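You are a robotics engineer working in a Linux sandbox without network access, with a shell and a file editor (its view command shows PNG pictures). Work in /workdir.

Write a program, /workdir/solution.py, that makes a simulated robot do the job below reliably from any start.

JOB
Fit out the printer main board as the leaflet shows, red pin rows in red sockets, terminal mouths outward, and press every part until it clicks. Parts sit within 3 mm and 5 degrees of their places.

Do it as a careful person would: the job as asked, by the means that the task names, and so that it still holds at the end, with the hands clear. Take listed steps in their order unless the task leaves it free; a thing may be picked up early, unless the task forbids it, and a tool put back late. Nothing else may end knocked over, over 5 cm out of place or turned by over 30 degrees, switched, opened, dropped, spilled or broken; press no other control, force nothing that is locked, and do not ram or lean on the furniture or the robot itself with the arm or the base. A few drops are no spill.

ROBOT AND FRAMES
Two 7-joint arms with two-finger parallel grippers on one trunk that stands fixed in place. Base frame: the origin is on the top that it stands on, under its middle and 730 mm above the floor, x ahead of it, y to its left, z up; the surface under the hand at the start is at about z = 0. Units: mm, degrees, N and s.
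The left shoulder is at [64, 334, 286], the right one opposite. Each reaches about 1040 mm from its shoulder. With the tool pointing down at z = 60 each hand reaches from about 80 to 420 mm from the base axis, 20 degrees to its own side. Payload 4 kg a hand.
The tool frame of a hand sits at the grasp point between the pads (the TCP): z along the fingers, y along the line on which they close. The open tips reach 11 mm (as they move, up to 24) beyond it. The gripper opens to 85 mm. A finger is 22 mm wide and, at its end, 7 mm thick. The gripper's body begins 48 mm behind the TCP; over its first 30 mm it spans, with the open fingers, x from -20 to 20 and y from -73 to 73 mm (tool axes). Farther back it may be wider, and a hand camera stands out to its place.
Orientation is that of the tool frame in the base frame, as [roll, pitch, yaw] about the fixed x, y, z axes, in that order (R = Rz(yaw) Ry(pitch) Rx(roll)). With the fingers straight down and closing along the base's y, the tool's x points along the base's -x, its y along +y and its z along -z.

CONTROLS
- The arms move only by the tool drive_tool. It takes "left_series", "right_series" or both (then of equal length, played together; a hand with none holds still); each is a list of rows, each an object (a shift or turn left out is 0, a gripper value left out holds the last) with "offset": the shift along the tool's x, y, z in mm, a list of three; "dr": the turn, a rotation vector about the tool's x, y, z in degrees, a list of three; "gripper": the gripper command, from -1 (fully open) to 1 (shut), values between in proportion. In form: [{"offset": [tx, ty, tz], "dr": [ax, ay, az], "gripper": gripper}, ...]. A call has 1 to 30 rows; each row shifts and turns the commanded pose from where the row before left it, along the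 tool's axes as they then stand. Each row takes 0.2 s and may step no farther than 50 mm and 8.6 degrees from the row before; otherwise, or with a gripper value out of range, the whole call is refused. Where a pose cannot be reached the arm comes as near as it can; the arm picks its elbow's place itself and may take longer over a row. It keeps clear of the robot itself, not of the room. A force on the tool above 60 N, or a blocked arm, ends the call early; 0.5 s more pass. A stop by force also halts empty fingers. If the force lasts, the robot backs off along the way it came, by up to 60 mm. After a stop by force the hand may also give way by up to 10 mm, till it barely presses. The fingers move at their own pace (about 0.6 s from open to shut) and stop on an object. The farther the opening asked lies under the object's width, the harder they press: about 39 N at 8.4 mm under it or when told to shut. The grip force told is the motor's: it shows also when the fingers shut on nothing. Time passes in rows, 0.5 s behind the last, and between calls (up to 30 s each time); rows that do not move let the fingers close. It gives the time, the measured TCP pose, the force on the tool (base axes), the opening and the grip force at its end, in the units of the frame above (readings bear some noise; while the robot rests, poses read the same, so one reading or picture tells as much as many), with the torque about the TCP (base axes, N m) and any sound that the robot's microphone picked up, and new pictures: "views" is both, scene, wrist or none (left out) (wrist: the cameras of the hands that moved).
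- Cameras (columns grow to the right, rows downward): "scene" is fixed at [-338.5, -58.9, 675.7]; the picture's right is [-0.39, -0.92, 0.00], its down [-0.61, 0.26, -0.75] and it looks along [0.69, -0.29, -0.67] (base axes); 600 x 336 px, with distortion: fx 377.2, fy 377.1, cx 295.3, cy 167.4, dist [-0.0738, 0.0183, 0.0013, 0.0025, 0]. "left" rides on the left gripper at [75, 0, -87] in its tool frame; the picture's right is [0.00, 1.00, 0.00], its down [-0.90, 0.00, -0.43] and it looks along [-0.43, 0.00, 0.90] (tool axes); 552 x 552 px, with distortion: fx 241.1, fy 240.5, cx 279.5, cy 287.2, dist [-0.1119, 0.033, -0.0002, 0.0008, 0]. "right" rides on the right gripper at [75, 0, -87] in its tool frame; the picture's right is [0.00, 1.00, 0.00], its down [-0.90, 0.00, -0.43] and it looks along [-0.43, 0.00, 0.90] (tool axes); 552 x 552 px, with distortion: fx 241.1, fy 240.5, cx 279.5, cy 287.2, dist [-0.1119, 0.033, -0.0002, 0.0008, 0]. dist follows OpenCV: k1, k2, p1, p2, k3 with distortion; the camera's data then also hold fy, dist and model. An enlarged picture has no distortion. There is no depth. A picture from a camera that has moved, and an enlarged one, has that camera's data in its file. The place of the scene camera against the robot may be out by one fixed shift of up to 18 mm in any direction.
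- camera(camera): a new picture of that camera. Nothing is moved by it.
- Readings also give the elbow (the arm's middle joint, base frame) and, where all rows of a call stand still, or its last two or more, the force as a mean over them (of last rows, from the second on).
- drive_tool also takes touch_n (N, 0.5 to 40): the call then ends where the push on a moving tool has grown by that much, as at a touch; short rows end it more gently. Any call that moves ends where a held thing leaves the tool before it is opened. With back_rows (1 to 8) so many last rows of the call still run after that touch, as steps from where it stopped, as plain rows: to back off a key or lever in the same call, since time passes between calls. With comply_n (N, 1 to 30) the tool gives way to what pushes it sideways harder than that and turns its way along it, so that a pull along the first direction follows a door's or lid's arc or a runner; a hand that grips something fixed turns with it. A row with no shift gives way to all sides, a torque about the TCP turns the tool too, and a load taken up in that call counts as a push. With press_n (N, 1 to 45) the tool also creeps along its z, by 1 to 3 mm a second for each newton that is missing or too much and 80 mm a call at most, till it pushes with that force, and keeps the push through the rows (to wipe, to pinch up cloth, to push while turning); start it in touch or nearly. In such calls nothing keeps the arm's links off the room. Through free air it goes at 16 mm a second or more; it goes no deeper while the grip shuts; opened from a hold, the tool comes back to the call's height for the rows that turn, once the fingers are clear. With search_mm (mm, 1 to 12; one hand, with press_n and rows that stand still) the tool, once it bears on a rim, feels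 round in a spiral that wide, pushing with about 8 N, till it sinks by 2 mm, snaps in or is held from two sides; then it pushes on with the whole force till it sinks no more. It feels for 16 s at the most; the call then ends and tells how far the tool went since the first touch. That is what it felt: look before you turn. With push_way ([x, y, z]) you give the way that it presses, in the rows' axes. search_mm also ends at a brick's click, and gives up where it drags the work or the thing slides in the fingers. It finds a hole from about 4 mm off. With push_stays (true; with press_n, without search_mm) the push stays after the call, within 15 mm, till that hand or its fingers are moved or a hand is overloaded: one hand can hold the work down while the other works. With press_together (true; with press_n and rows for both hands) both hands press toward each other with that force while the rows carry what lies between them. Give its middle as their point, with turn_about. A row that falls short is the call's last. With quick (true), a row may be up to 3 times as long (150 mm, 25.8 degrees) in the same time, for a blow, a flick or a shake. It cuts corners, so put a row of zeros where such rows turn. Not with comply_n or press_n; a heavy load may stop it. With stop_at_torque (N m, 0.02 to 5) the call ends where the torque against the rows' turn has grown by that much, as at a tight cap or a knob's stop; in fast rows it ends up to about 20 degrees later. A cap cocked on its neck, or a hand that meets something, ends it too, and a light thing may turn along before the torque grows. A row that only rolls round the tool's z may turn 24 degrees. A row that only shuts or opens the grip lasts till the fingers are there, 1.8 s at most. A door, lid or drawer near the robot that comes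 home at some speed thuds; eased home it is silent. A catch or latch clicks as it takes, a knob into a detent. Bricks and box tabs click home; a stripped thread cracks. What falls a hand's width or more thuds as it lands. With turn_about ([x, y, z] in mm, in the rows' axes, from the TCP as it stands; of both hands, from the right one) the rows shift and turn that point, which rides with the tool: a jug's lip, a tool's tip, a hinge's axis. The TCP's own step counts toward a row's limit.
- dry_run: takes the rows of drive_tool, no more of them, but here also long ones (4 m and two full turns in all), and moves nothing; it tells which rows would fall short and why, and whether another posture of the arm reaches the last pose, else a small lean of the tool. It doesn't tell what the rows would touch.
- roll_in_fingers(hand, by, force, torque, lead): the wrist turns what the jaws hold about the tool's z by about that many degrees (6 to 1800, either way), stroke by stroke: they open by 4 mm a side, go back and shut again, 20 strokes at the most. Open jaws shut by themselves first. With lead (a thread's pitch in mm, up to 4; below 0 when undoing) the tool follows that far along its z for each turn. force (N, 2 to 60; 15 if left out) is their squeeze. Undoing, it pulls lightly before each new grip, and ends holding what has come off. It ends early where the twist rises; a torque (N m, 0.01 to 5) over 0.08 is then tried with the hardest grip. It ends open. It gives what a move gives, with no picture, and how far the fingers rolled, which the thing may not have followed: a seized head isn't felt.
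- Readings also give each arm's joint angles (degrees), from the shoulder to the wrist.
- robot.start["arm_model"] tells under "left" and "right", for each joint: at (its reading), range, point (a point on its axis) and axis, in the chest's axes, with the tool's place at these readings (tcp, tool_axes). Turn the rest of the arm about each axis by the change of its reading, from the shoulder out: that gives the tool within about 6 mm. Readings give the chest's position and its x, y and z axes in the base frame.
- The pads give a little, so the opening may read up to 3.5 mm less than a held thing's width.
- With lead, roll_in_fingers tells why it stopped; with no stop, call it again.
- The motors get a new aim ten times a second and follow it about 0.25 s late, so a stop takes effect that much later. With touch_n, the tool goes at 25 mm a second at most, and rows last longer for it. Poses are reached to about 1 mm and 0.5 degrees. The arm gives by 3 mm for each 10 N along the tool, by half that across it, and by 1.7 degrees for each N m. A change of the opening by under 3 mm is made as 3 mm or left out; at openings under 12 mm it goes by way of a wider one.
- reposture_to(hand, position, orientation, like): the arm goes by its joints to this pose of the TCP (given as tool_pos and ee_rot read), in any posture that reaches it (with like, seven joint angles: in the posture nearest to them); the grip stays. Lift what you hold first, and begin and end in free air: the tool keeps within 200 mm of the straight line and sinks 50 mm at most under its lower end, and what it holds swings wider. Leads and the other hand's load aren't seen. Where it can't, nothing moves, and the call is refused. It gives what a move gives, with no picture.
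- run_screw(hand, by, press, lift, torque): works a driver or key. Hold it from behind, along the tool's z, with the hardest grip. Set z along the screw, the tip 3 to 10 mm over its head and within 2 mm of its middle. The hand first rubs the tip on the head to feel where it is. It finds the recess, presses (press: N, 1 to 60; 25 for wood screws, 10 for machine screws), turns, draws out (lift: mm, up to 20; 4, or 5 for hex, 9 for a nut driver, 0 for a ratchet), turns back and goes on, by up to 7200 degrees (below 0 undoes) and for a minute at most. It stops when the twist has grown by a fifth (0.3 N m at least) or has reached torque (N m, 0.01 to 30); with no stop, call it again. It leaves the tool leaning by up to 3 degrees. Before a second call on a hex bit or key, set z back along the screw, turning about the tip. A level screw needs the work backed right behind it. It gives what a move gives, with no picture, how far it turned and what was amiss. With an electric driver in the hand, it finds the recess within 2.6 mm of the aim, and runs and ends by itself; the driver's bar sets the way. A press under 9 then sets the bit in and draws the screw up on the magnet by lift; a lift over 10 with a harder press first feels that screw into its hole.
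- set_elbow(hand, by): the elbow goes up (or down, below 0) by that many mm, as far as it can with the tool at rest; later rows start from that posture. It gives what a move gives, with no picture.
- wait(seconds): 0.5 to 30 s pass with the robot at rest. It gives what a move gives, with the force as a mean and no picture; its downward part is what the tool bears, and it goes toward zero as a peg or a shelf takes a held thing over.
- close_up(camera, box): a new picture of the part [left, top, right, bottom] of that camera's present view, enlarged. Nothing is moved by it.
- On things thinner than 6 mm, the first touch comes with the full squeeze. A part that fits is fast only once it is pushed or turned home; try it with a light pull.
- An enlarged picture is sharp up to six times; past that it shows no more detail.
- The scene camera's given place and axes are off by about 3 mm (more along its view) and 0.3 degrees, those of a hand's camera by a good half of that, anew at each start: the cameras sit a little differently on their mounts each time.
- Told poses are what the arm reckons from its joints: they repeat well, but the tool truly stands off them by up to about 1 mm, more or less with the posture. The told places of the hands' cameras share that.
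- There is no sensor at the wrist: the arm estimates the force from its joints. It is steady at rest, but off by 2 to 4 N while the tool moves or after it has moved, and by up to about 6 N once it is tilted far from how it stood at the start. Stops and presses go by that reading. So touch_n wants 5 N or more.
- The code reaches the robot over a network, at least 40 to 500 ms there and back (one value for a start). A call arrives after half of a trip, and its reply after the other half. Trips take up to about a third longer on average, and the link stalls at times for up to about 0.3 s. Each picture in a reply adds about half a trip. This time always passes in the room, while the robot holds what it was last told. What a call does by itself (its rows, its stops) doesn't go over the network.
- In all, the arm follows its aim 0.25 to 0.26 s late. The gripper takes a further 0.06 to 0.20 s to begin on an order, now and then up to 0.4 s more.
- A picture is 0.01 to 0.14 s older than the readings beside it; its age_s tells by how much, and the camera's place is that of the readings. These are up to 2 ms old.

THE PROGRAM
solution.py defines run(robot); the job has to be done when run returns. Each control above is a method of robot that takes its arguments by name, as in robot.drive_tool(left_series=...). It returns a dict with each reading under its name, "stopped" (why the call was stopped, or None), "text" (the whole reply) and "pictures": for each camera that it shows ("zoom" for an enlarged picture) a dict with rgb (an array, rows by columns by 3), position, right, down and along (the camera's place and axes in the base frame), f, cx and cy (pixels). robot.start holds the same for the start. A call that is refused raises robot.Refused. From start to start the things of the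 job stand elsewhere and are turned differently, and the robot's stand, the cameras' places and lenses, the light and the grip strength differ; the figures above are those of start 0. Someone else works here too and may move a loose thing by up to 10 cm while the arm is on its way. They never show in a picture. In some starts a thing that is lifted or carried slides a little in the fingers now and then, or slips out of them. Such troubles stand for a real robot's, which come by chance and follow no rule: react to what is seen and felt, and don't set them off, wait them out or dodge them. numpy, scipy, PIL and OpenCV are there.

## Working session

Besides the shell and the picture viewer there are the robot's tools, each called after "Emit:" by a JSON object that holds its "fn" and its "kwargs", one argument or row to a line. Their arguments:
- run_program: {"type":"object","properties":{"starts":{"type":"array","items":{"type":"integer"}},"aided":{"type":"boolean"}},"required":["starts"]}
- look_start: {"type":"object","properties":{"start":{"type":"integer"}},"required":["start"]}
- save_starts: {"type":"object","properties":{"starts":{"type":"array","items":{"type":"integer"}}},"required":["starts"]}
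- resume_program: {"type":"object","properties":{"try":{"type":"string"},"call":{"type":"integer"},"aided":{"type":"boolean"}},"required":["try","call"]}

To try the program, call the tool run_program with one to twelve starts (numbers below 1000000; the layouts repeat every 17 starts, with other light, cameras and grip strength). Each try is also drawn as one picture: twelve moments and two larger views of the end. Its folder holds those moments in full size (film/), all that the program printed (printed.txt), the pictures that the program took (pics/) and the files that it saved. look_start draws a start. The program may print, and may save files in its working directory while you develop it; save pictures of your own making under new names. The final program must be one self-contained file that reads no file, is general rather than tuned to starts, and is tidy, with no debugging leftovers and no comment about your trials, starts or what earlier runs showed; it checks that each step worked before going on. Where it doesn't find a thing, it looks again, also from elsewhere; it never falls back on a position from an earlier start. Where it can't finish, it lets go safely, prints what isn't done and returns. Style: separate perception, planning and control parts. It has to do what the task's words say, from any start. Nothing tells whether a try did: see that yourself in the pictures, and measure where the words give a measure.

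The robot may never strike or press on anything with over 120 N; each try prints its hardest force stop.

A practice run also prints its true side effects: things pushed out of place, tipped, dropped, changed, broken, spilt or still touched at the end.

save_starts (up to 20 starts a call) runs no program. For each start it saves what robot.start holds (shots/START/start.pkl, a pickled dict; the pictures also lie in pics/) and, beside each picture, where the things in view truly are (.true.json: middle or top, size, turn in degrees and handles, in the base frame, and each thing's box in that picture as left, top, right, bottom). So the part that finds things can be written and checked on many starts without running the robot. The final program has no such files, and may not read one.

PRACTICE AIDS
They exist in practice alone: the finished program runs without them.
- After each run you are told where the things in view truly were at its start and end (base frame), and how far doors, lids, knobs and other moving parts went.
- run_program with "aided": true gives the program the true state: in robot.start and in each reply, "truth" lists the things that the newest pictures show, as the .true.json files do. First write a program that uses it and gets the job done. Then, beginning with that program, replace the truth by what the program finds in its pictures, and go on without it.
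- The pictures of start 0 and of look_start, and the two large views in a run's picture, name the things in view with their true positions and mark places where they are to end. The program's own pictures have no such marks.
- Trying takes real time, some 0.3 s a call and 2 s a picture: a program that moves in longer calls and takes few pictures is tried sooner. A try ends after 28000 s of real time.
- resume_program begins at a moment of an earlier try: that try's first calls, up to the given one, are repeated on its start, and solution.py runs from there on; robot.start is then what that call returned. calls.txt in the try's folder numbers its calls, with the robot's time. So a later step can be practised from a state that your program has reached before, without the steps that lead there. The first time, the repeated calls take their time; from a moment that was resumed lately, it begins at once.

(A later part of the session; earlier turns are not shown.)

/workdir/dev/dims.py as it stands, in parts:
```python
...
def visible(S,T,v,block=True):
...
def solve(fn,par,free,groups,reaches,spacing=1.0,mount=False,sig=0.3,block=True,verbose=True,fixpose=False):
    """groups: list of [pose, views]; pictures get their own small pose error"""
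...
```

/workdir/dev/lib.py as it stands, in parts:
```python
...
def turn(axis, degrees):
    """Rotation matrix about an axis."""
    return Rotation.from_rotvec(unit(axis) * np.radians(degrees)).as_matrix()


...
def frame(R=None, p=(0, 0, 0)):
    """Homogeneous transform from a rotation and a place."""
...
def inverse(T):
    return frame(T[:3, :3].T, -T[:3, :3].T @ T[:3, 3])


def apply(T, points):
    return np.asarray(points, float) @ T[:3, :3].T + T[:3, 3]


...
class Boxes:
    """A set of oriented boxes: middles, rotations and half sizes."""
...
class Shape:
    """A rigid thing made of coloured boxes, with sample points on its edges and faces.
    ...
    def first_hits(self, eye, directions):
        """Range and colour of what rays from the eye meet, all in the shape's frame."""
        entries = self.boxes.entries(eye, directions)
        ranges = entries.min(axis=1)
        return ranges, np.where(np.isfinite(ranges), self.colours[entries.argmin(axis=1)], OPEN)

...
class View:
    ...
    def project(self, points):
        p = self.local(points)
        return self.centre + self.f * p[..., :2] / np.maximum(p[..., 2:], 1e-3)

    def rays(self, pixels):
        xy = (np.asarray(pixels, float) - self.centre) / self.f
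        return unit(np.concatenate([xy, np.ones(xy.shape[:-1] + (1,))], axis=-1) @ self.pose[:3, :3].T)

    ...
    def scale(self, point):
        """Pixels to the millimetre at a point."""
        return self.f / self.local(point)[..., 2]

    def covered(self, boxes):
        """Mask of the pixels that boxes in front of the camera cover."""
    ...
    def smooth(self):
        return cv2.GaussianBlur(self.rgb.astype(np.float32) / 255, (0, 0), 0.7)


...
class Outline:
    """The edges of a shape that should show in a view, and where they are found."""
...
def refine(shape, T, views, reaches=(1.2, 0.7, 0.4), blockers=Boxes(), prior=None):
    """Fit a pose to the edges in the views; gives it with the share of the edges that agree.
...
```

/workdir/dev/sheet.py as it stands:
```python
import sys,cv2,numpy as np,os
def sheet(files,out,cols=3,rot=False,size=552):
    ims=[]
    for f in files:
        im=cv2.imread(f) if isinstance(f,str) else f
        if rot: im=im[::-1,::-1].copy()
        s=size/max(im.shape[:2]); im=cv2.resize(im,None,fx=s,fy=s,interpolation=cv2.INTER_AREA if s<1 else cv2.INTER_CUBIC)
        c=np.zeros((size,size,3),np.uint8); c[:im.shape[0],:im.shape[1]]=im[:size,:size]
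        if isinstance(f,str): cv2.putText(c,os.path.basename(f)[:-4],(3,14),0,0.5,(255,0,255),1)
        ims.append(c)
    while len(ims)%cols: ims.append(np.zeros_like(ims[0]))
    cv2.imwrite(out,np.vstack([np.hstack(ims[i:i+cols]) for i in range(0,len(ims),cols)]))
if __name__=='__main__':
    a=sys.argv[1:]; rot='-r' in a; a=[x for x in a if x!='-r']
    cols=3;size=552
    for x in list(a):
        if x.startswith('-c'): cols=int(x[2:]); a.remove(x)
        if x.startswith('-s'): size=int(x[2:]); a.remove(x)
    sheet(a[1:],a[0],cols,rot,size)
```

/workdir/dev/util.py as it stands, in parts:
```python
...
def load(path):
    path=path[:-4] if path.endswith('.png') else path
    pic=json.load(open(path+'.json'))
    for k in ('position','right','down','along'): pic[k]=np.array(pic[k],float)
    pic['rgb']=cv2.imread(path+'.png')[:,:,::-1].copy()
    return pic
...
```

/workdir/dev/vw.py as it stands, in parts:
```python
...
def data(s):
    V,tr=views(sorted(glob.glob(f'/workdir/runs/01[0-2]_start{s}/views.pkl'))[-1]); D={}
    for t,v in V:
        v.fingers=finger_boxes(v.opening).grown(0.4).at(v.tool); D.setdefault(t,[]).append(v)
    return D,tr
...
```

View /workdir/v/a.png

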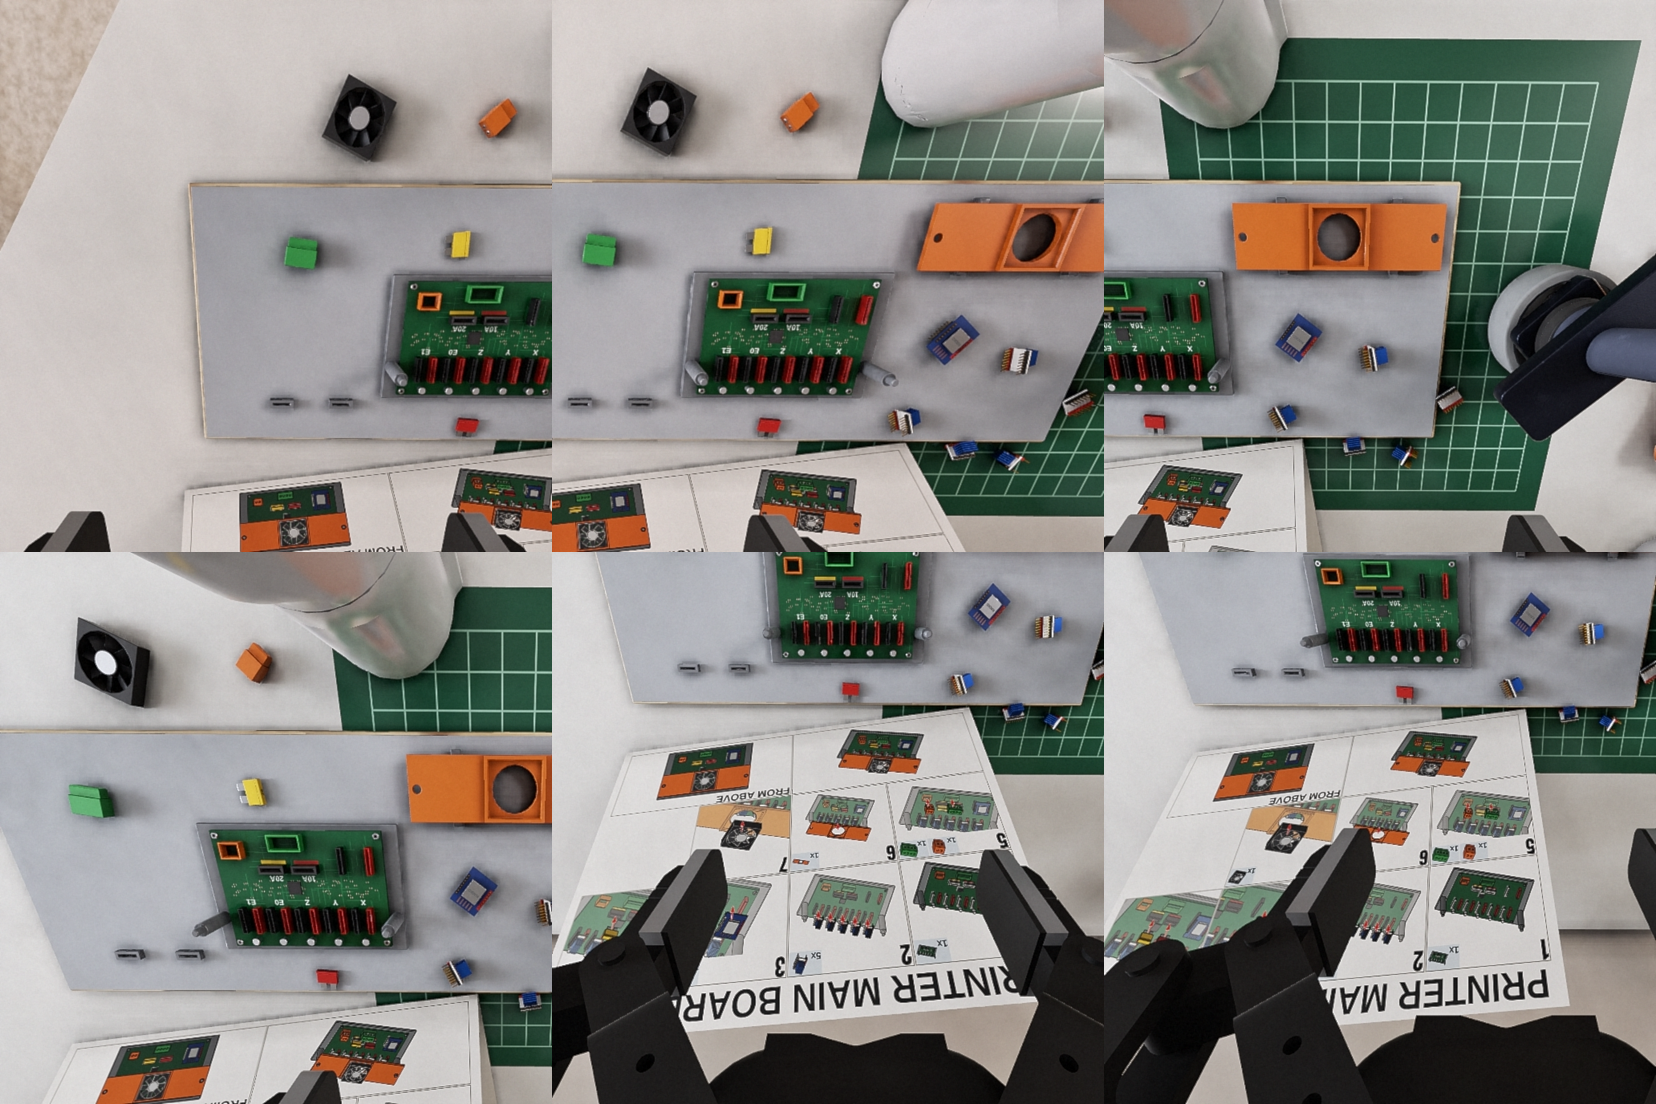

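```bash
cd /workdir && export OMP_NUM_THREADS=1 && cat > dev/m_board3.py <<'EOF'
from dims import *
import inspect,time
def defaults(fn): return {k:v.default for k,v in inspect.signature(fn).parameters.items()}
def rim(c,x,y,a,b,z0,z1): return [(c,x-a/2,x+a/2,y-b/2,y+b/2,z0,z1)]
def board(L=138,W=98,zp=10,dy=24,pitch=24,sw=4.1,sl=21.7,zs=18.5,rx=-47,ry=-26,f1=-5,f2=22,fy=-19,fl=20.5,fw=6.8,zf=18,gx=8,gy=-40,gl=26.2,gw=12.9,ox=52,oy=-34,ol=16,ow=13,zt=18,zb=6,BL=164,BW=108,ys=-24.3,lst=20.2,wst=2.7,z0=0):
    p=[(GREEN,-L/2,L/2,-W/2,W/2,zb,zp)]
    for i in range(5): p+=rim(RED,(i-2)*pitch-6.35,dy,sw,sl,zp,zs)+rim(BLACK,(i-2)*pitch+6.35,dy,sw,sl,zp,zs)
    p+=rim(RED,rx-11.43,ry,sw,sl,zp,zs)+rim(BLACK,rx+11.43,ry,sw,sl,zp,zs)
    p+=rim(BLACK,f1,fy,fl,fw,zp,zf)+rim(BLACK,f2,fy,fl,fw,zp,zf)+rim(LIME,gx,gy,gl,gw,zp,zt)+rim(ORANGE,ox,oy,ol,ow,zp,zt)
    p+=rim(RED,f1,ys,lst,wst,zp,zp+0.1)+rim(YELLOW,f2,ys,lst,wst,zp,zp+0.1)
    p+=[(GREY,-BL/2,BL/2,-BW/2,BW/2,z0,zb)]
    return p,[(GREY,s*76-5.5,s*76+5.5,18.5,29.5,zb,53) for s in(-1,1)]
def tpose(t,size=None):
    return frame(turn(Z,t['yaw']),np.array(t['centre'])-Z*t['size'][2]/2)
if __name__=='__main__':
    out={}
    for s in map(int,sys.argv[1:]):
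        D,tr=data(s); t=[t for t in tr if t['name']=='printer main board'][-1]
        if t['tilt']: continue
        for h in HANDS:
            B=[v for v in D['board'] if v.hand==h]; par=defaults(board); t0=time.time()
            par,(T,),E,N,S=solve(board,par,[],[[tpose(t),B]],[3,2,1.5,1],2.5,True,verbose=False)
            par,(T,),E,N,S=solve(board,par,[k for k in par if k not in('zp','dy','pitch')],[[T,B]],[1,.7,.5,.4],2.5,True,verbose=False)
            print(s,h,'E',E,'pose',T[:3,3],Rotation.from_matrix(T[:3,:3]).as_euler('xyz',degrees=True),'N',np.abs(N[:,:3]).max().round(2),round(time.time()-t0),flush=True)
            out[s,h]=(par,T,E)
    pickle.dump(out,open('dev/b3_%s.pkl'%sys.argv[1],'wb'))
EOF
(python3 dev/m_board3.py 0 1 2 3 4 5 6 > v/o1.txt 2>&1 &  python3 dev/m_board3.py 7 8 10 11 12 14 15 > v/o2.txt 2>&1; wait); cat v/o1.txt v/o2.txt
python3 -c "
import pickle,numpy as np
o={**pickle.load(open('dev/b3_0.pkl','rb')),**pickle.load(open('dev/b3_7.pkl','rb'))}
for k in next(iter(o.values()))[0]:
    a=np.array([v[0][k] for v in o.values()]); print('%s=%.2f(%.2f)'%(k,np.median(a),a.std()),end=' ')
"
```

```text
0 left E [-0.15  1.13 -0.67  0.1   0.02 -0.03] pose [ 263.06 -247.8    12.83] [  0.16   0.   -44.93] N 0.16 4
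0 right E [-0.67 -1.67  2.5   0.04 -0.04  0.11] pose [ 263.68 -248.32    7.75] [  0.3   -0.03 -45.2 ] N 0.36 5
1 left E [ 0.15 -0.38 -0.33 -0.22 -0.12  0.05] pose [ 262.83 -249.73   12.55] [  0.26  -0.79 -45.25] N 0.16 4
1 right E [-0.02 -1.12 -1.46 -0.46  0.15  0.22] pose [ 262.48 -248.09   12.75] [ -0.06   0.35 -45.42] N 0.16 4
2 left E [-0.55  2.   -0.45  0.29 -0.   -0.03] pose [ 261.98 -248.     15.1 ] [ -1.62  -0.55 -44.95] N 0.22 5
2 right E [ 0.51 -0.27  0.41 -0.13  0.02 -0.03] pose [ 262.99 -249.41   12.54] [  0.23  -0.03 -45.1 ] N 0.11 5
3 left E [-1.   -0.    0.2  -0.18  0.04 -0.05] pose [ 263.99 -249.61   12.22] [  0.02   0.   -45.03] N 0.12 5
3 right E [ 0.03  1.18  0.32  0.03 -0.04 -0.12] pose [ 263.45 -249.54   12.57] [  0.09  -0.04 -45.05] N 0.09 5
4 left E [-0.65 -0.66 -0.18 -0.16  0.11  0.17] pose [ 257.79 -238.48   13.  ] [  0.07  -0.09 -46.03] N 0.13 4
4 right E [ 0.76 -0.81 -0.98 -0.37 -0.08 -0.1 ] pose [ 257.14 -239.67   12.09] [  0.08   0.27 -46.15] N 0.23 3
5 left E [-0.2   0.97  0.4   0.01  0.11 -0.09] pose [ 262.97 -248.64   12.09] [  0.33  -0.14 -44.85] N 0.2 3
5 right E [ 0.78 -0.92  1.38 -0.04 -0.1   0.17] pose [ 263.76 -249.05    9.89] [  0.22   0.19 -45.1 ] N 0.18 4
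6 left E [-0.3   0.94 -0.7   0.13  0.02 -0.14] pose [ 262.17 -250.1     9.55] [  0.9   -0.3  -44.94] N 0.08 5
6 right E [-1.27  0.75 -0.25  0.05  0.22  0.09] pose [ 262.14 -248.87   11.17] [ -0.19   0.13 -44.9 ] N 0.13 4
7 left E [ 0.53  1.1  -0.43 -0.09 -0.05  0.06] pose [ 272.23 -236.07   16.07] [  0.2    0.03 -44.76] N 0.24 5
7 right E [-0.96  0.09 -0.06 -0.16 -0.03  0.11] pose [ 271.92 -235.25   11.86] [  0.13   0.02 -44.63] N 0.11 5
8 left E [ 1.13 -1.91 -0.39 -0.32 -0.4  -0.04] pose [ 263.9  -249.65   12.06] [  0.52  -0.15 -45.26] N 0.29 5
8 right E [-1.6   0.99  0.77  0.21  0.38 -0.08] pose [ 263.75 -249.67   12.16] [  0.62  -0.03 -44.82] N 0.22 5
10 left E [0.13 1.16 1.02 0.34 0.06 0.03] pose [ 262.62 -249.37   10.44] [  0.06  -0.01 -45.03] N 0.12 4
10 right E [ 0.12 -1.66 -0.27 -0.33  0.08  0.13] pose [ 262.12 -248.63   10.27] [  0.61   0.13 -45.29] N 0.39 3
11 left E [ 0.04  0.08 -0.88  0.03  0.    0.07] pose [ 279.38 -194.95   12.65] [ -0.07   0.03 132.53] N 0.2 5
11 right E [ 0.11 -0.1  -1.49 -0.    0.03  0.02] pose [ 279.26 -194.66   11.91] [ -0.08   0.23 132.58] N 0.26 4
12 left E [ 0.84 -0.88  2.77 -0.03  0.    0.04] pose [ 262.12 -249.45    9.39] [  0.03   0.17 -45.09] N 0.23 5
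12 right E [ 0.1   0.03 -2.08 -0.12 -0.08  0.28] pose [ 262.39 -249.12   12.79] [  0.05  -0.15 -45.1 ] N 0.22 5
14 left E [-0.84 -0.47  0.89 -0.03  0.09  0.06] pose [ 298.92 -230.48   12.9 ] [  0.11  -0.2  -45.47] N 0.35 4
14 right E [ 0.25  0.52 -0.02  0.16 -0.03 -0.08] pose [ 298.31 -229.75   15.42] [  0.56   0.22 -45.45] N 0.16 3
15 left E [-0.42  0.52  0.94 -0.11  0.13 -0.09] pose [ 262.8  -249.49   15.  ] [  0.86   0.09 -44.8 ] N 0.36 4
15 right E [-0.78 -1.71 -0.67 -0.36  0.21 -0.1 ] pose [ 262.92 -248.3    12.25] [ -0.17  -0.95 -44.84] N 0.32 4
L=137.83(0.73) W=97.84(0.40) zp=10.00(0.00) dy=24.00(0.00) pitch=24.00(0.00) sw=4.22(0.41) sl=21.62(0.36) zs=18.32(0.31) rx=-47.07(0.23) ry=-25.94(0.38) f1=-5.04(0.32) f2=21.93(0.33) fy=-18.91(0.42) fl=20.47(0.28) fw=6.81(0.59) zf=17.88(0.64) gx=7.96(0.24) gy=-39.92(0.44) gl=26.20(0.52) gw=12.80(0.49) ox=51.96(0.22) oy=-33.98(0.30) ol=16.15(0.44) ow=12.87(0.34) zt=17.91(0.50) zb=5.66(1.01) BL=163.62(1.06) BW=107.57(0.76) ys=-24.24(0.42) lst=20.33(0.30) wst=2.92(0.88) z0=-0.33(1.37) 
```

```bash
cd /workdir && export OMP_NUM_THREADS=1 && cat > dev/t_board.py <<'EOF'
from m_board3 import *
S=Shape(*board(),2.0)
def eul(T): return Rotation.from_matrix(T[:3,:3]).as_euler('xyz',degrees=True)
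for s in (0,2,7,12,15):
    D,tr=data(s); t=[t for t in tr if t['name']=='printer main board'][-1]
    for v in D['board']:
        t0=time.time(); T,sup=refine(S,tpose(t),[v],(4,2.5,1.5,0.8,0.5))
        print(s,v.hand,T[:3,3],eul(T),round(sup,2),round(time.time()-t0,1),'scale',v.scale(T[:3,3]).round(1))
EOF
python3 dev/t_board.py
```

```text
0 left [ 262.96 -248.22   11.82] [  0.34  -0.11 -44.99] 0.44 0.1 scale 2.8
0 left [ 262.61 -248.22   11.26] [  0.29   0.67 -44.91] 0.35 0.1 scale 2.6
0 left [ 263.11 -247.71   11.72] [  0.81  -0.44 -45.04] 0.34 0.1 scale 2.8
0 left [ 263.63 -248.67   11.36] [  0.01   0.01 -44.98] 0.49 0.1 scale 2.6
0 right [ 261.92 -248.24   11.47] [  1.77   0.18 -45.04] 0.48 0.1 scale 2.6
0 right [ 262.55 -248.11    9.54] [  0.95   0.4  -45.09] 0.43 0.1 scale 2.8
0 right [ 265.17 -248.77   11.76] [  0.48   0.05 -45.12] 0.42 0.1 scale 2.9
0 right [ 264.62 -247.61    9.58] [  0.54  -0.36 -45.49] 0.38 0.1 scale 2.9
2 left [ 261.09 -247.77   13.77] [  0.12  -0.   -45.08] 0.37 0.1 scale 2.8
2 left [ 264.61 -249.61   13.57] [  0.36  -0.1  -44.99] 0.42 0.1 scale 2.8
2 left [ 262.18 -252.04   13.09] [ -0.26   0.21 -45.1 ] 0.34 0.1 scale 2.8
2 left [ 260.34 -251.04   13.96] [  0.42  -0.48 -45.08] 0.29 0.1 scale 2.8
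2 right [ 263.11 -249.96   12.07] [  1.61  -0.13 -45.14] 0.48 0.1 scale 2.6
2 right [ 262.96 -248.06   10.89] [  0.47   0.23 -45.18] 0.42 0.1 scale 2.9
2 right [ 262.67 -249.65   11.44] [  1.1   -0.15 -45.09] 0.39 0.1 scale 2.9
2 right [ 263.51 -248.66   12.29] [  0.28  -0.31 -45.05] 0.42 0.1 scale 2.9
7 left [ 271.35 -237.89   12.51] [  0.13  -0.26 -44.69] 0.39 0.1 scale 2.8
7 left [ 269.08 -235.1    11.14] [  0.3    0.32 -44.69] 0.45 0.1 scale 2.8
7 left [ 270.67 -234.82   10.96] [  1.35   0.08 -44.83] 0.3 0.1 scale 2.8
7 left [ 273.5  -235.3    12.51] [  1.02  -0.77 -44.71] 0.29 0.1 scale 2.8
7 right [ 271.21 -235.51   11.01] [  1.9   -0.09 -44.52] 0.41 0.1 scale 2.6
7 right [ 270.07 -234.51    8.77] [  1.33   0.39 -44.51] 0.33 0.1 scale 2.8
7 right [ 272.69 -236.07   11.45] [  0.7   -0.24 -44.34] 0.33 0.1 scale 2.8
7 right [ 273.31 -235.25    9.95] [  1.41   0.01 -44.51] 0.34 0.1 scale 2.9
12 left [ 262.7  -250.45   12.65] [  0.14   0.01 -45.04] 0.33 0.1 scale 2.8
12 left [ 262.32 -249.87   12.8 ] [  1.11   1.15 -44.96] 0.24 0.1 scale 2.6
12 left [ 261.1  -248.54    9.64] [ -0.12  -0.39 -44.81] 0.21 0.1 scale 2.8
12 left [ 263.66 -249.93   12.26] [  0.56   0.57 -45.07] 0.29 0.1 scale 2.6
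12 right [ 263.2  -249.46   10.05] [  1.47  -0.24 -44.79] 0.44 0.1 scale 2.6
12 right [ 259.77 -246.54    8.07] [  0.63   0.53 -44.83] 0.33 0.1 scale 2.8
12 right [ 263.51 -250.87    9.68] [  0.9   -0.26 -44.8 ] 0.36 0.1 scale 2.8
12 right [ 261.49 -249.61   10.47] [  0.23  -0.36 -44.69] 0.39 0.1 scale 2.8
15 left [ 262.74 -250.65   15.53] [  0.27  -0.23 -44.98] 0.42 0.1 scale 2.9
15 left [ 261.56 -248.39   13.96] [ -0.14  -0.1  -45.01] 0.51 0.1 scale 2.8
15 left [ 264.23 -248.12   13.64] [  0.1    0.45 -45.13] 0.4 0.1 scale 2.8
15 left [ 262.79 -250.33   13.83] [  0.13   0.11 -44.83] 0.29 0.1 scale 2.8
15 right [ 265.33 -249.36   14.22] [  1.66  -0.27 -44.92] 0.44 0.1 scale 2.6
15 right [ 263.27 -245.39   12.65] [  1.11   0.59 -45.05] 0.41 0.1 scale 2.9
15 right [ 261.09 -249.01   13.85] [  0.77   0.21 -45.06] 0.4 0.1 scale 2.9
15 right [ 262.46 -246.73   14.93] [  0.43   0.06 -44.96] 0.4 0.1 scale 2.9
```

```bash
cd /workdir && export OMP_NUM_THREADS=1 && cat > dev/t_board.py <<'EOF'
from m_board3 import *
S=Shape(*board(),1.0)
D,tr=data(7); t=[t for t in tr if t['name']=='printer main board'][-1]
ims=[]
for v in (D['board'][4],D['board'][2]):
    T,sup=refine(S,tpose(t),[v],(4,2.5,1.5,0.8,0.5,0.4))
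    im=cv2.resize((255*(v.rgb[:,:,::-1]/255.)**0.75).astype(np.uint8),None,fx=2,fy=2,interpolation=cv2.INTER_CUBIC)
    o=Outline(S,T,v,v.smooth(),0.6,v.fingers)
    i,uv,n,a,b=visible(S,T,v)
    for p in (uv+0.5)*2-0.5: cv2.circle(im,tuple(np.round(p*16).astype(int)),10,(255,0,255),-1,cv2.LINE_AA,4)
    ims.append(im)
cv2.imwrite('v/a.png',np.hstack(ims)[60:1040])
EOF
python3 dev/t_board.py
```

```text
(no output)
```

View /workdir/v/a.png

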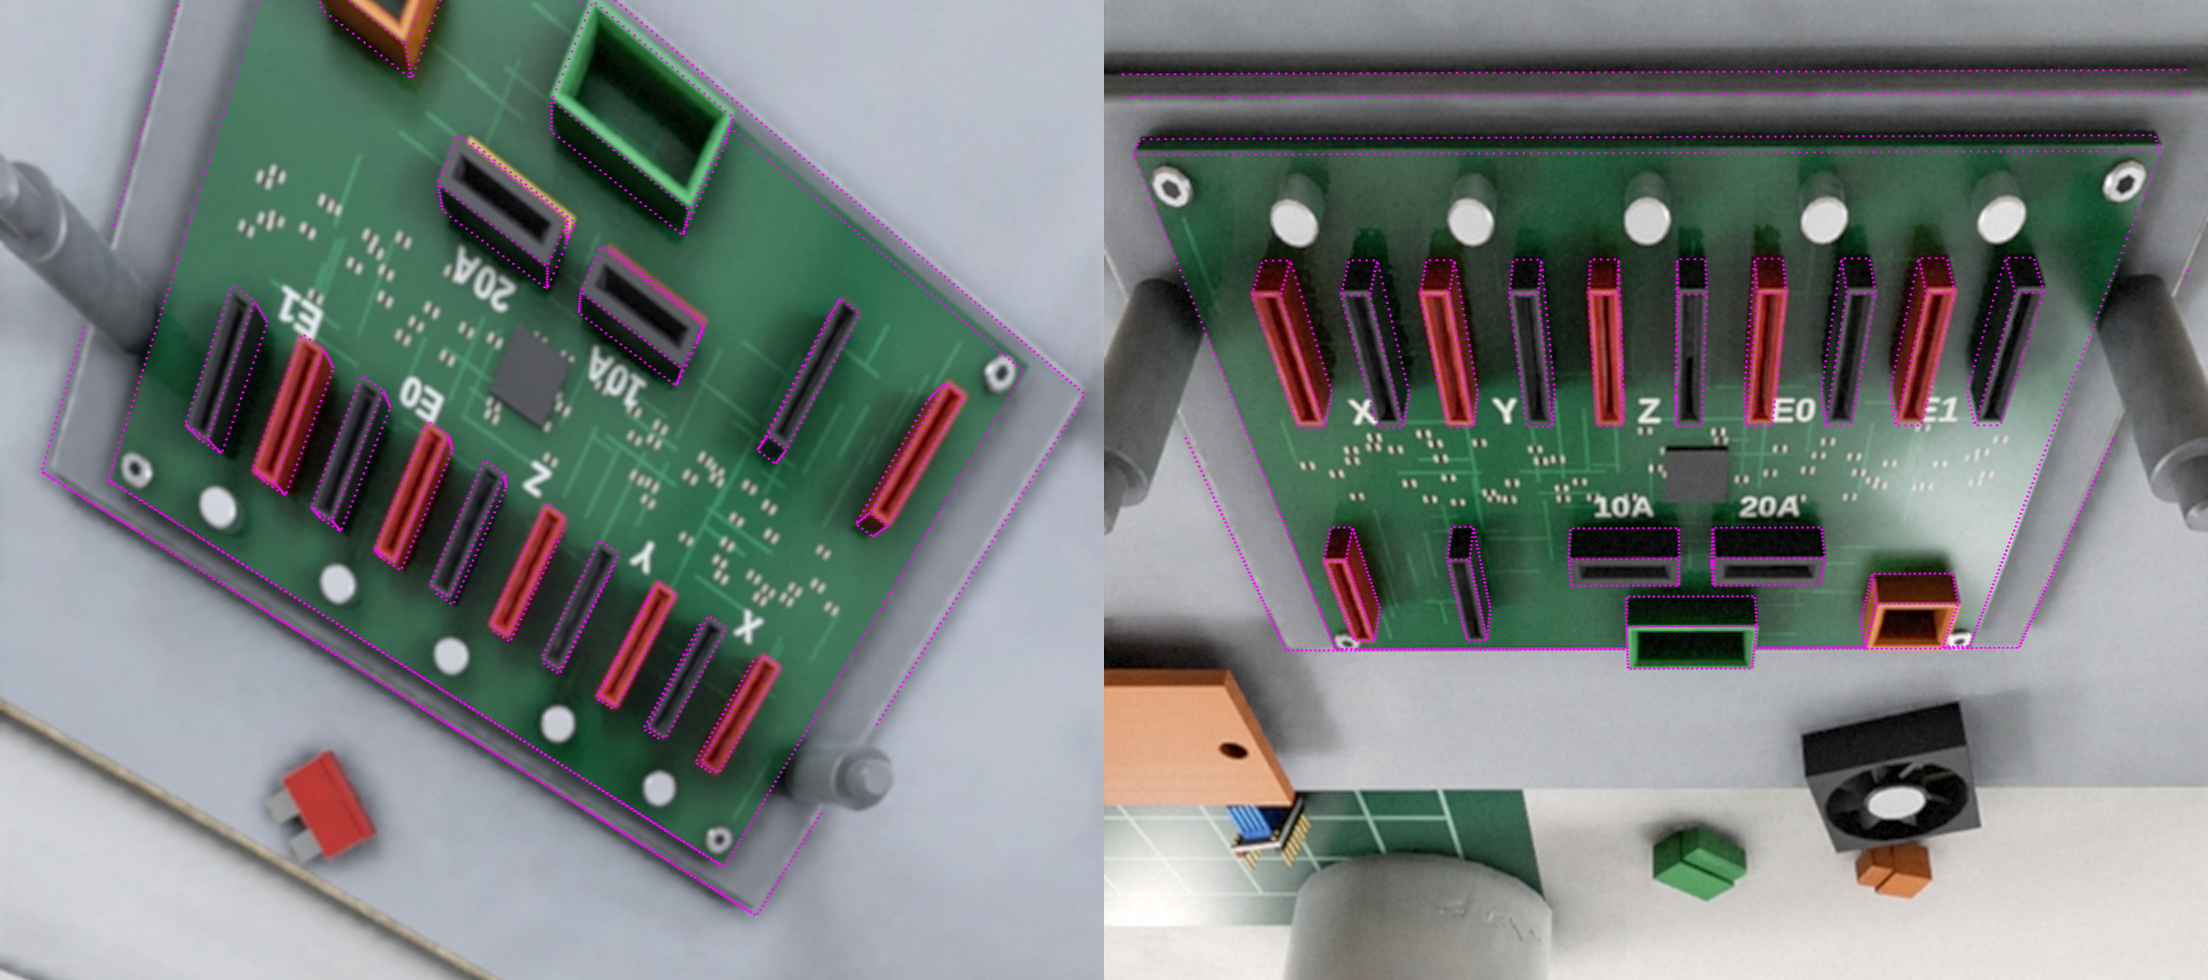

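```bash
cd /workdir && export OMP_NUM_THREADS=1 && cat > dev/t_board.py <<'EOF'
from m_board3 import *
sh,va=board(); 
def eul(T): return Rotation.from_matrix(T[:3,:3]).as_euler('xyz',degrees=True)
for name,S in (('nobase',Shape(sh[:-1],sh[-1:]+va,1.5)),('sockets',Shape(sh[1:-3],[sh[0]]+sh[-3:]+va,1.5))):
  out=[]
  for s in (0,1,2,3,5,6,7,8,10,12,15):
    D,tr=data(s); t=[t for t in tr if t['name']=='printer main board'][-1]
    for v in D['board']:
        T,sup=refine(S,tpose(t),[v],(4,2.5,1.5,0.8,0.5)); out.append([*eul(T)[:2],sup,T[2,3]])
  out=np.array(out); print(name,out.mean(0),out.std(0),np.abs(out).max(0),out.min(0))
EOF
python3 dev/t_board.py
```

```text
nobase [ 0.18  0.02  0.37 12.47] [0.49 0.25 0.09 1.5 ] [ 3.5   1.63  0.58 15.95] [-0.64 -0.79  0.17  8.21]
sockets [ 0.42  0.08  0.36 12.58] [0.65 0.39 0.08 1.59] [ 4.07  2.65  0.53 16.26] [-0.92 -0.51  0.18  8.56]
```

```bash
cd /workdir && export OMP_NUM_THREADS=1 && cat >> dev/vw.py <<'EOF'
def eul(T): return Rotation.from_matrix(T[:3,:3]).as_euler('xyz',degrees=True)
def show(S,T,v,zoom=2,reach=0.6,found=True,blockers=Boxes()):
    im=cv2.resize((255*(v.rgb[:,:,::-1]/255.)**0.7).astype(np.uint8),None,fx=zoom,fy=zoom,interpolation=cv2.INTER_CUBIC)
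    o=Outline(S,T,v,v.smooth(),reach,v.fingers+blockers)
    if not len(o.points): return im
    for p,q,w in zip((v.project(apply(T,o.points))+0.5)*zoom-0.5,(o.pixels+0.5)*zoom-0.5,o.weights):
        cv2.circle(im,tuple(np.round(p*16).astype(int)),8,(255,0,255),-1,cv2.LINE_AA,4)
        if found and w>0.25: cv2.circle(im,tuple(np.round(q*16).astype(int)),int(8+8*w),(0,255,255),-1,cv2.LINE_AA,4)
    return im
EOF
cat > dev/t_board.py <<'EOF'
from m_board3 import *
sh,va=board(); 
S=Shape(sh[:-1],sh[-1:]+va,1.5)
out=[]
for s in (0,1,2,3,5,6,7,8,10,12,15):
    D,tr=data(s); t=[t for t in tr if t['name']=='printer main board'][-1]
    for k,v in enumerate(D['board']):
        T,sup=refine(S,tpose(t),[v],(4,2.5,1.5,0.8,0.5)); out.append((np.hypot(*eul(T)[:2]),s,k,T,v))
out.sort(key=lambda o:-o[0])
print([(round(o[0],1),o[1],o[2]) for o in out[:12]])
cv2.imwrite('v/a.png',np.hstack([show(S,o[3],o[4],1.8,1.0) for o in (out[0],out[3])]))
EOF
python3 dev/t_board.py
```

```text
[(np.float64(3.5), 1, 3), (np.float64(2.5), 1, 1), (np.float64(1.1), 12, 2), (np.float64(0.9), 7, 5), (np.float64(0.9), 1, 5), (np.float64(0.8), 1, 2), (np.float64(0.8), 6, 2), (np.float64(0.8), 2, 3), (np.float64(0.7), 15, 5), (np.float64(0.7), 8, 5), (np.float64(0.6), 5, 6), (np.float64(0.6), 12, 1)]
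```

View /workdir/v/a.png

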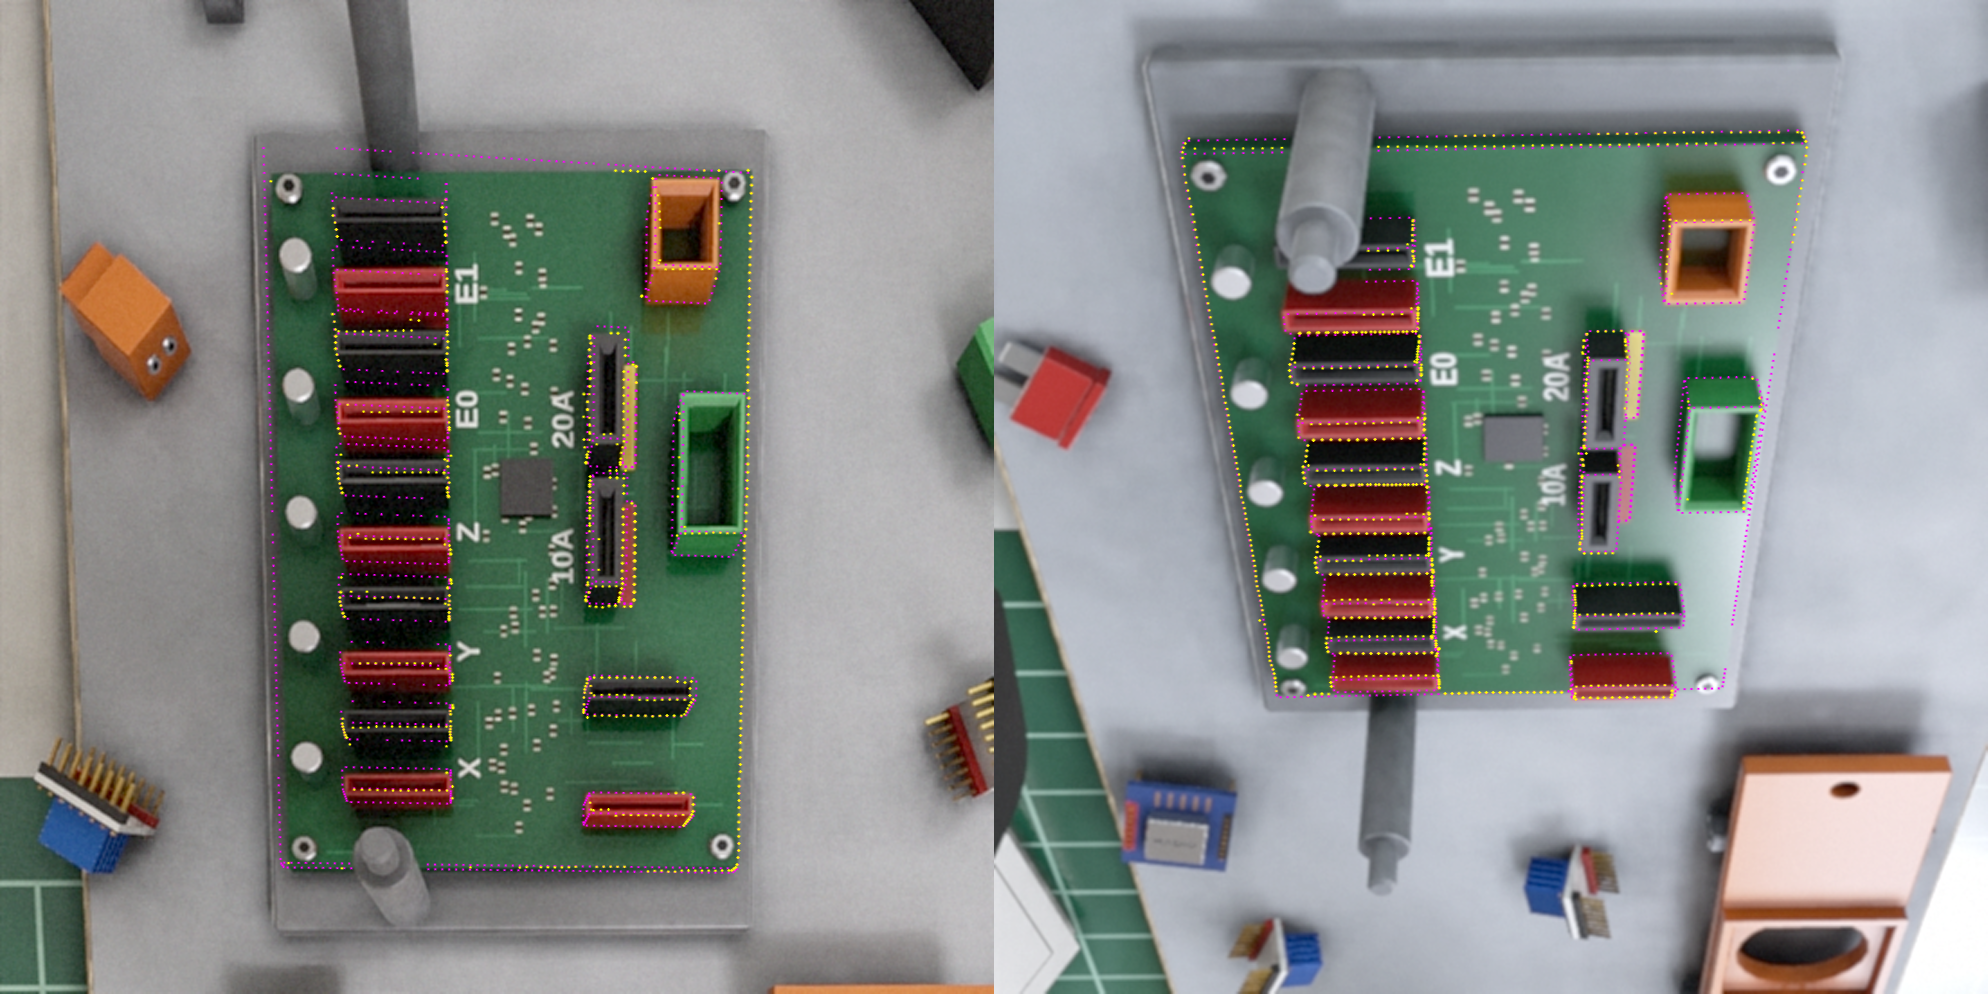

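```bash
cd /workdir && export OMP_NUM_THREADS=1 && cat > dev/t_col.py <<'EOF'
from m_board3 import *
sh,va=board(); 
S=Shape(sh[:-1],sh[-1:]+va,1.5)
names='RED ORANGE YELLOW GOLD LIME GREEN BLUE NAVY BLACK GREY WHITE'.split()
def pixels(S,T,v,er=2):
    g=np.stack(np.meshgrid(np.arange(0,552,2),np.arange(0,552,2)),-1); r=v.rays(g.reshape(-1,2))
    near=np.linalg.norm(g.reshape(-1,2)-v.project(apply(T,S.middle)),axis=1)<S.radius*v.scale(T[:3,3])*1.3
    c=np.full(len(r),-1); c[near]=S.first_hits(apply(inverse(T),v.eye),r[near]@T[:3,:3])[1]; c=c.reshape(276,276); c[v.covered(v.fingers)[::2,::2]]=-1
    im=v.smooth()[::2,::2]
    return {k:im[cv2.erode((c==k).astype(np.uint8),np.ones((er+1,er+1)))>0] for k in set(S.colours)}
def white(vs):
    p=np.vstack([v.smooth()[::6,::6].reshape(-1,3) for v in vs]); m=p.max(1); ok=(m>0.35)&(m<0.95)&(np.ptp(p,axis=1)<0.25*m)
    return np.median(p[ok]/p[ok].mean(1,keepdims=True),axis=0)
def stat(p):
    h=cv2.cvtColor(p[:,None].astype(np.float32),cv2.COLOR_RGB2HSV)[:,0]; h[:,0]=(h[:,0]+60)%360-60
    return np.percentile(h,[10,50,90],axis=0)
if __name__=='__main__':
  for s in (0,1,2,3,5,6,7,8,10,12,15):
    D,tr=data(s); t=[t for t in tr if t['name']=='printer main board'][-1]
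    for h in HANDS:
        vs=[v for v in D['board'] if v.hand==h]; w=white([v for v in D['survey'] if v.hand==h]); P={}
        for v in vs:
            T,sup=refine(S,tpose(t),[v],(2.5,1.5,0.8,0.5))
            if np.hypot(*eul(T)[:2])<1:
                for k,p in pixels(S,T,v).items(): P.setdefault(k,[]).append(p)
        line=''
        for k in (RED,ORANGE,GREEN):
            a=stat(np.vstack(P[k])/w); line+=' %s h%d %d %d s%.2f %.2f v%.2f %.2f'%(names[k][:3],*a[:,0],*a[:2,1],*a[:2,2])
        print(s,h[0],w,white(vs),line)
EOF
python3 dev/t_col.py
```

```text
0 l [0.99 1.01 1.  ] [0.96 1.01 1.03]  RED h0 1 3 s0.64 0.86 v0.16 0.33 ORA h13 22 42 s0.65 0.88 v0.05 0.36 GRE h130 142 149 s0.09 0.49 v0.17 0.32
0 r [0.98 1.   1.02] [0.96 1.   1.04]  RED h0 1 3 s0.63 0.85 v0.19 0.38 ORA h12 22 47 s0.49 0.87 v0.09 0.32 GRE h132 142 148 s0.09 0.45 v0.19 0.36
1 l [1.02 1.   0.98] [1.   0.99 1.  ]  RED h0 1 127 s0.43 0.84 v0.12 0.22 ORA h9 20 75 s0.55 0.87 v0.05 0.25 GRE h113 138 150 s0.06 0.45 v0.13 0.27
1 r [1.05 1.   0.95] [1.03 1.   0.97]  RED h0 1 3 s0.62 0.86 v0.18 0.33 ORA h9 20 26 s0.52 0.88 v0.08 0.31 GRE h123 139 150 s0.09 0.43 v0.15 0.32
2 l [0.99 1.01 1.01] [0.95 1.01 1.04]  RED h0 1 3 s0.68 0.86 v0.17 0.35 ORA h14 22 46 s0.68 0.85 v0.06 0.35 GRE h133 143 146 s0.12 0.57 v0.15 0.28
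2 r [0.98 1.01 1.01] [0.95 1.01 1.04]  RED h0 0 3 s0.62 0.87 v0.19 0.31 ORA h10 21 45 s0.52 0.89 v0.08 0.29 GRE h139 145 160 s0.10 0.47 v0.17 0.36
3 l [1. 1. 1.] [0.98 0.99 1.03]  RED h0 0 2 s0.67 0.85 v0.19 0.40 ORA h10 21 51 s0.63 0.88 v0.04 0.31 GRE h129 141 145 s0.24 0.54 v0.14 0.28
3 r [1.03 0.99 0.98] [1.01 0.99 1.01]  RED h0 0 2 s0.62 0.85 v0.17 0.41 ORA h13 22 40 s0.39 0.83 v0.09 0.39 GRE h124 140 144 s0.13 0.52 v0.17 0.32
5 l [1.05 0.99 0.95] [1.05 0.99 0.96]  RED h0 1 3 s0.68 0.87 v0.21 0.41 ORA h14 22 46 s0.66 0.87 v0.06 0.39 GRE h111 136 140 s0.15 0.49 v0.17 0.31
5 r [1.02 1.01 0.97] [1.01 1.   0.99]  RED h0 1 3 s0.61 0.84 v0.21 0.41 ORA h9 22 29 s0.53 0.88 v0.11 0.35 GRE h124 139 146 s0.10 0.43 v0.19 0.35
6 l [0.99 1.   1.02] [0.98 0.99 1.02]  RED h0 1 3 s0.63 0.86 v0.20 0.41 ORA h13 21 33 s0.67 0.88 v0.08 0.43 GRE h110 138 141 s0.08 0.43 v0.20 0.36
6 r [1.02 1.   0.98] [1. 1. 1.]  RED h0 1 3 s0.63 0.87 v0.16 0.33 ORA h9 21 29 s0.52 0.89 v0.08 0.27 GRE h129 141 151 s0.10 0.41 v0.16 0.31
7 l [1.02 1.   0.98] [0.98 1.   1.02]  RED h0 1 3 s0.66 0.86 v0.17 0.32 ORA h11 21 47 s0.66 0.88 v0.04 0.28 GRE h131 142 149 s0.14 0.51 v0.14 0.27
7 r [0.98 1.   1.02] [0.95 0.99 1.06]  RED h0 0 2 s0.62 0.83 v0.19 0.36 ORA h14 22 42 s0.53 0.87 v0.08 0.34 GRE h137 144 161 s0.10 0.46 v0.17 0.34
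8 l [1.01 1.01 0.97] [1.   1.01 0.98]  RED h0 1 3 s0.67 0.89 v0.14 0.33 ORA h10 21 39 s0.68 0.89 v0.04 0.27 GRE h110 135 140 s0.16 0.55 v0.12 0.26
8 r [1.05 1.01 0.94] [1.04 1.01 0.95]  RED h0 1 3 s0.63 0.88 v0.15 0.34 ORA h8 21 33 s0.54 0.90 v0.07 0.23 GRE h105 132 138 s0.11 0.45 v0.15 0.32
10 l [1.02 1.01 0.97] [1.   1.01 0.99]  RED h0 1 3 s0.66 0.87 v0.22 0.38 ORA h12 22 58 s0.65 0.87 v0.07 0.32 GRE h125 139 143 s0.12 0.50 v0.19 0.35
10 r [1.   1.01 0.98] [0.98 1.01 1.  ]  RED h0 1 3 s0.63 0.87 v0.21 0.34 ORA h10 21 39 s0.50 0.88 v0.09 0.31 GRE h130 140 144 s0.09 0.42 v0.19 0.39
12 l [1.03 1.   0.97] [1.01 0.99 1.  ]  RED h0 1 2 s0.72 0.89 v0.16 0.30 ORA h14 22 45 s0.68 0.89 v0.05 0.38 GRE h126 141 144 s0.17 0.54 v0.13 0.25
12 r [1.01 1.   0.99] [0.98 0.99 1.03]  RED h0 0 2 s0.63 0.90 v0.14 0.26 ORA h8 20 39 s0.50 0.90 v0.06 0.24 GRE h138 144 160 s0.10 0.45 v0.14 0.31
15 l [0.99 1.01 0.99] [0.98 1.01 1.02]  RED h0 1 3 s0.66 0.86 v0.19 0.37 ORA h13 22 53 s0.65 0.85 v0.06 0.33 GRE h131 142 145 s0.11 0.49 v0.17 0.32
15 r [1.   1.01 1.  ] [0.97 1.   1.03]  RED h0 1 3 s0.62 0.87 v0.19 0.35 ORA h10 21 38 s0.48 0.88 v0.09 0.34 GRE h136 143 154 s0.09 0.42 v0.18 0.35
```

```bash
cd /workdir && export OMP_NUM_THREADS=1 && python3 - <<'EOF'
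import json,glob,collections,numpy as np
for s in range(17):
    th={}
    for f in glob.glob(f'shots/{s}/pics/*.true.json'):
        for t in json.load(open(f))['things']: th[t['name'],tuple(t['centre'])]=t
    o=collections.defaultdict(list)
    for t in th.values():
        if 'tilt' not in t: continue
        x,y,z=t['centre']; u,v=(x-y)/2**.5,(x+y)/2**.5
        n=t['name'].split()[-1] if t['name']!='fan bridge' else 'bridge'
        if n in('leaflet','board'): continue
        o[n].append('%d'%t['tilt']+('@%d,%d,%d/%d'%(u,v,z,t['yaw']+45) if n in('bridge','fan','module') else ''))
    print(s,' | '.join(k+' '+' '.join(v) for k,v in o.items()))
EOF
```

```text
0 driver 104 104 0 180 0 | module 0@94,54,19/36 | fuse 87 90 | block 90 90 | bridge 0@184,-70,26/0 | fan 24@441,-120,15/-7
1 driver 104 104 180 104 104 | module 0@247,57,19/-90 | fuse 87 87 | block 90 90 | bridge 0@184,-70,26/0 | fan 0@482,-91,19/-49
2 driver 104 66 104 104 104 | module 0@319,106,19/168 | fuse 87 87 | block 180 90 | bridge 0@184,-70,26/0 | fan 27@327,-115,17/190
3 driver 180 104 45 104 107 | module 0@219,9,19/-38 | fuse 87 87 | block 90 90 | bridge 0@184,-70,26/0 | fan 0@480,-152,7/-25
4 driver 104 104 104 112 69 | module 0@142,7,19/-72 | fuse 87 87 | block 90 90 | bridge 0@172,-65,26/-1 | fan 19@491,-123,15/13
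5 driver 104 107 107 104 104 | module 32@147,106,12/88 | fuse 87 87 | block 90 90 | bridge 0@184,-70,26/0 | fan 0@381,-140,7/-42
6 driver 104 104 104 105 | module 0@214,44,19/-14 | fuse 87 87 | block 59 90 | bridge 0@184,-70,26/0 | fan 0@482,21,19/108
7 driver 104 107 180 104 | module 0@236,103,19/-102 | fuse 87 87 | block 90 90 | bridge 0@182,-55,26/0 | fan 0@422,-77,19/20
8 driver 104 104 104 112 104 | module 0@190,11,19/-30 | fuse 87 87 | block 90 90 | bridge 0@184,-70,26/0 | fan 0@494,-69,19/38
9 driver 104 104 104 104 104 | module 0@225,4,19/0 | fuse 87 87 | block 90 90 | bridge 0@184,-70,26/0 | fan 0@499,-20,19/-86
10 driver 104 104 104 104 104 | module 32@80,90,12/1 | fuse 87 87 | block 90 90 | bridge 0@184,-70,26/0 | fan 0@457,-101,19/163
11 driver 107 104 104 104 104 | module 0@313,-80,19/75 | fuse 87 87 | block 90 90 | bridge 0@184,-70,26/0 | fan 0@475,-145,7/-131
12 driver 104 104 107 119 0 | module 0@171,71,19/-123 | fuse 87 87 | block 90 90 | bridge 0@184,-70,26/0 | fan 0@400,-150,7/74
13 driver 58 104 104 180 | module 0@217,86,19/-33 | fuse 87 87 | block 90 90 | bridge 0@184,-64,26/0 | fan 0@468,-54,19/-100
14 driver 68 104 104 104 104 | module 0@236,43,19/0 | fuse 87 87 | block 90 90 | bridge 0@195,-31,26/0 | fan 14@462,-93,14/-31
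15 driver 104 104 179 104 104 | module 0@151,93,19/161 | fuse 87 87 | block 90 90 | bridge 0@184,-70,26/0 | fan 0@538,-142,7/63
16 driver 104 104 104 104 107 | module 0@271,21,19/-77 | fuse 87 87 | block 90 132 | bridge 0@184,-70,26/0 | fan 0@472,-45,19/-62
```

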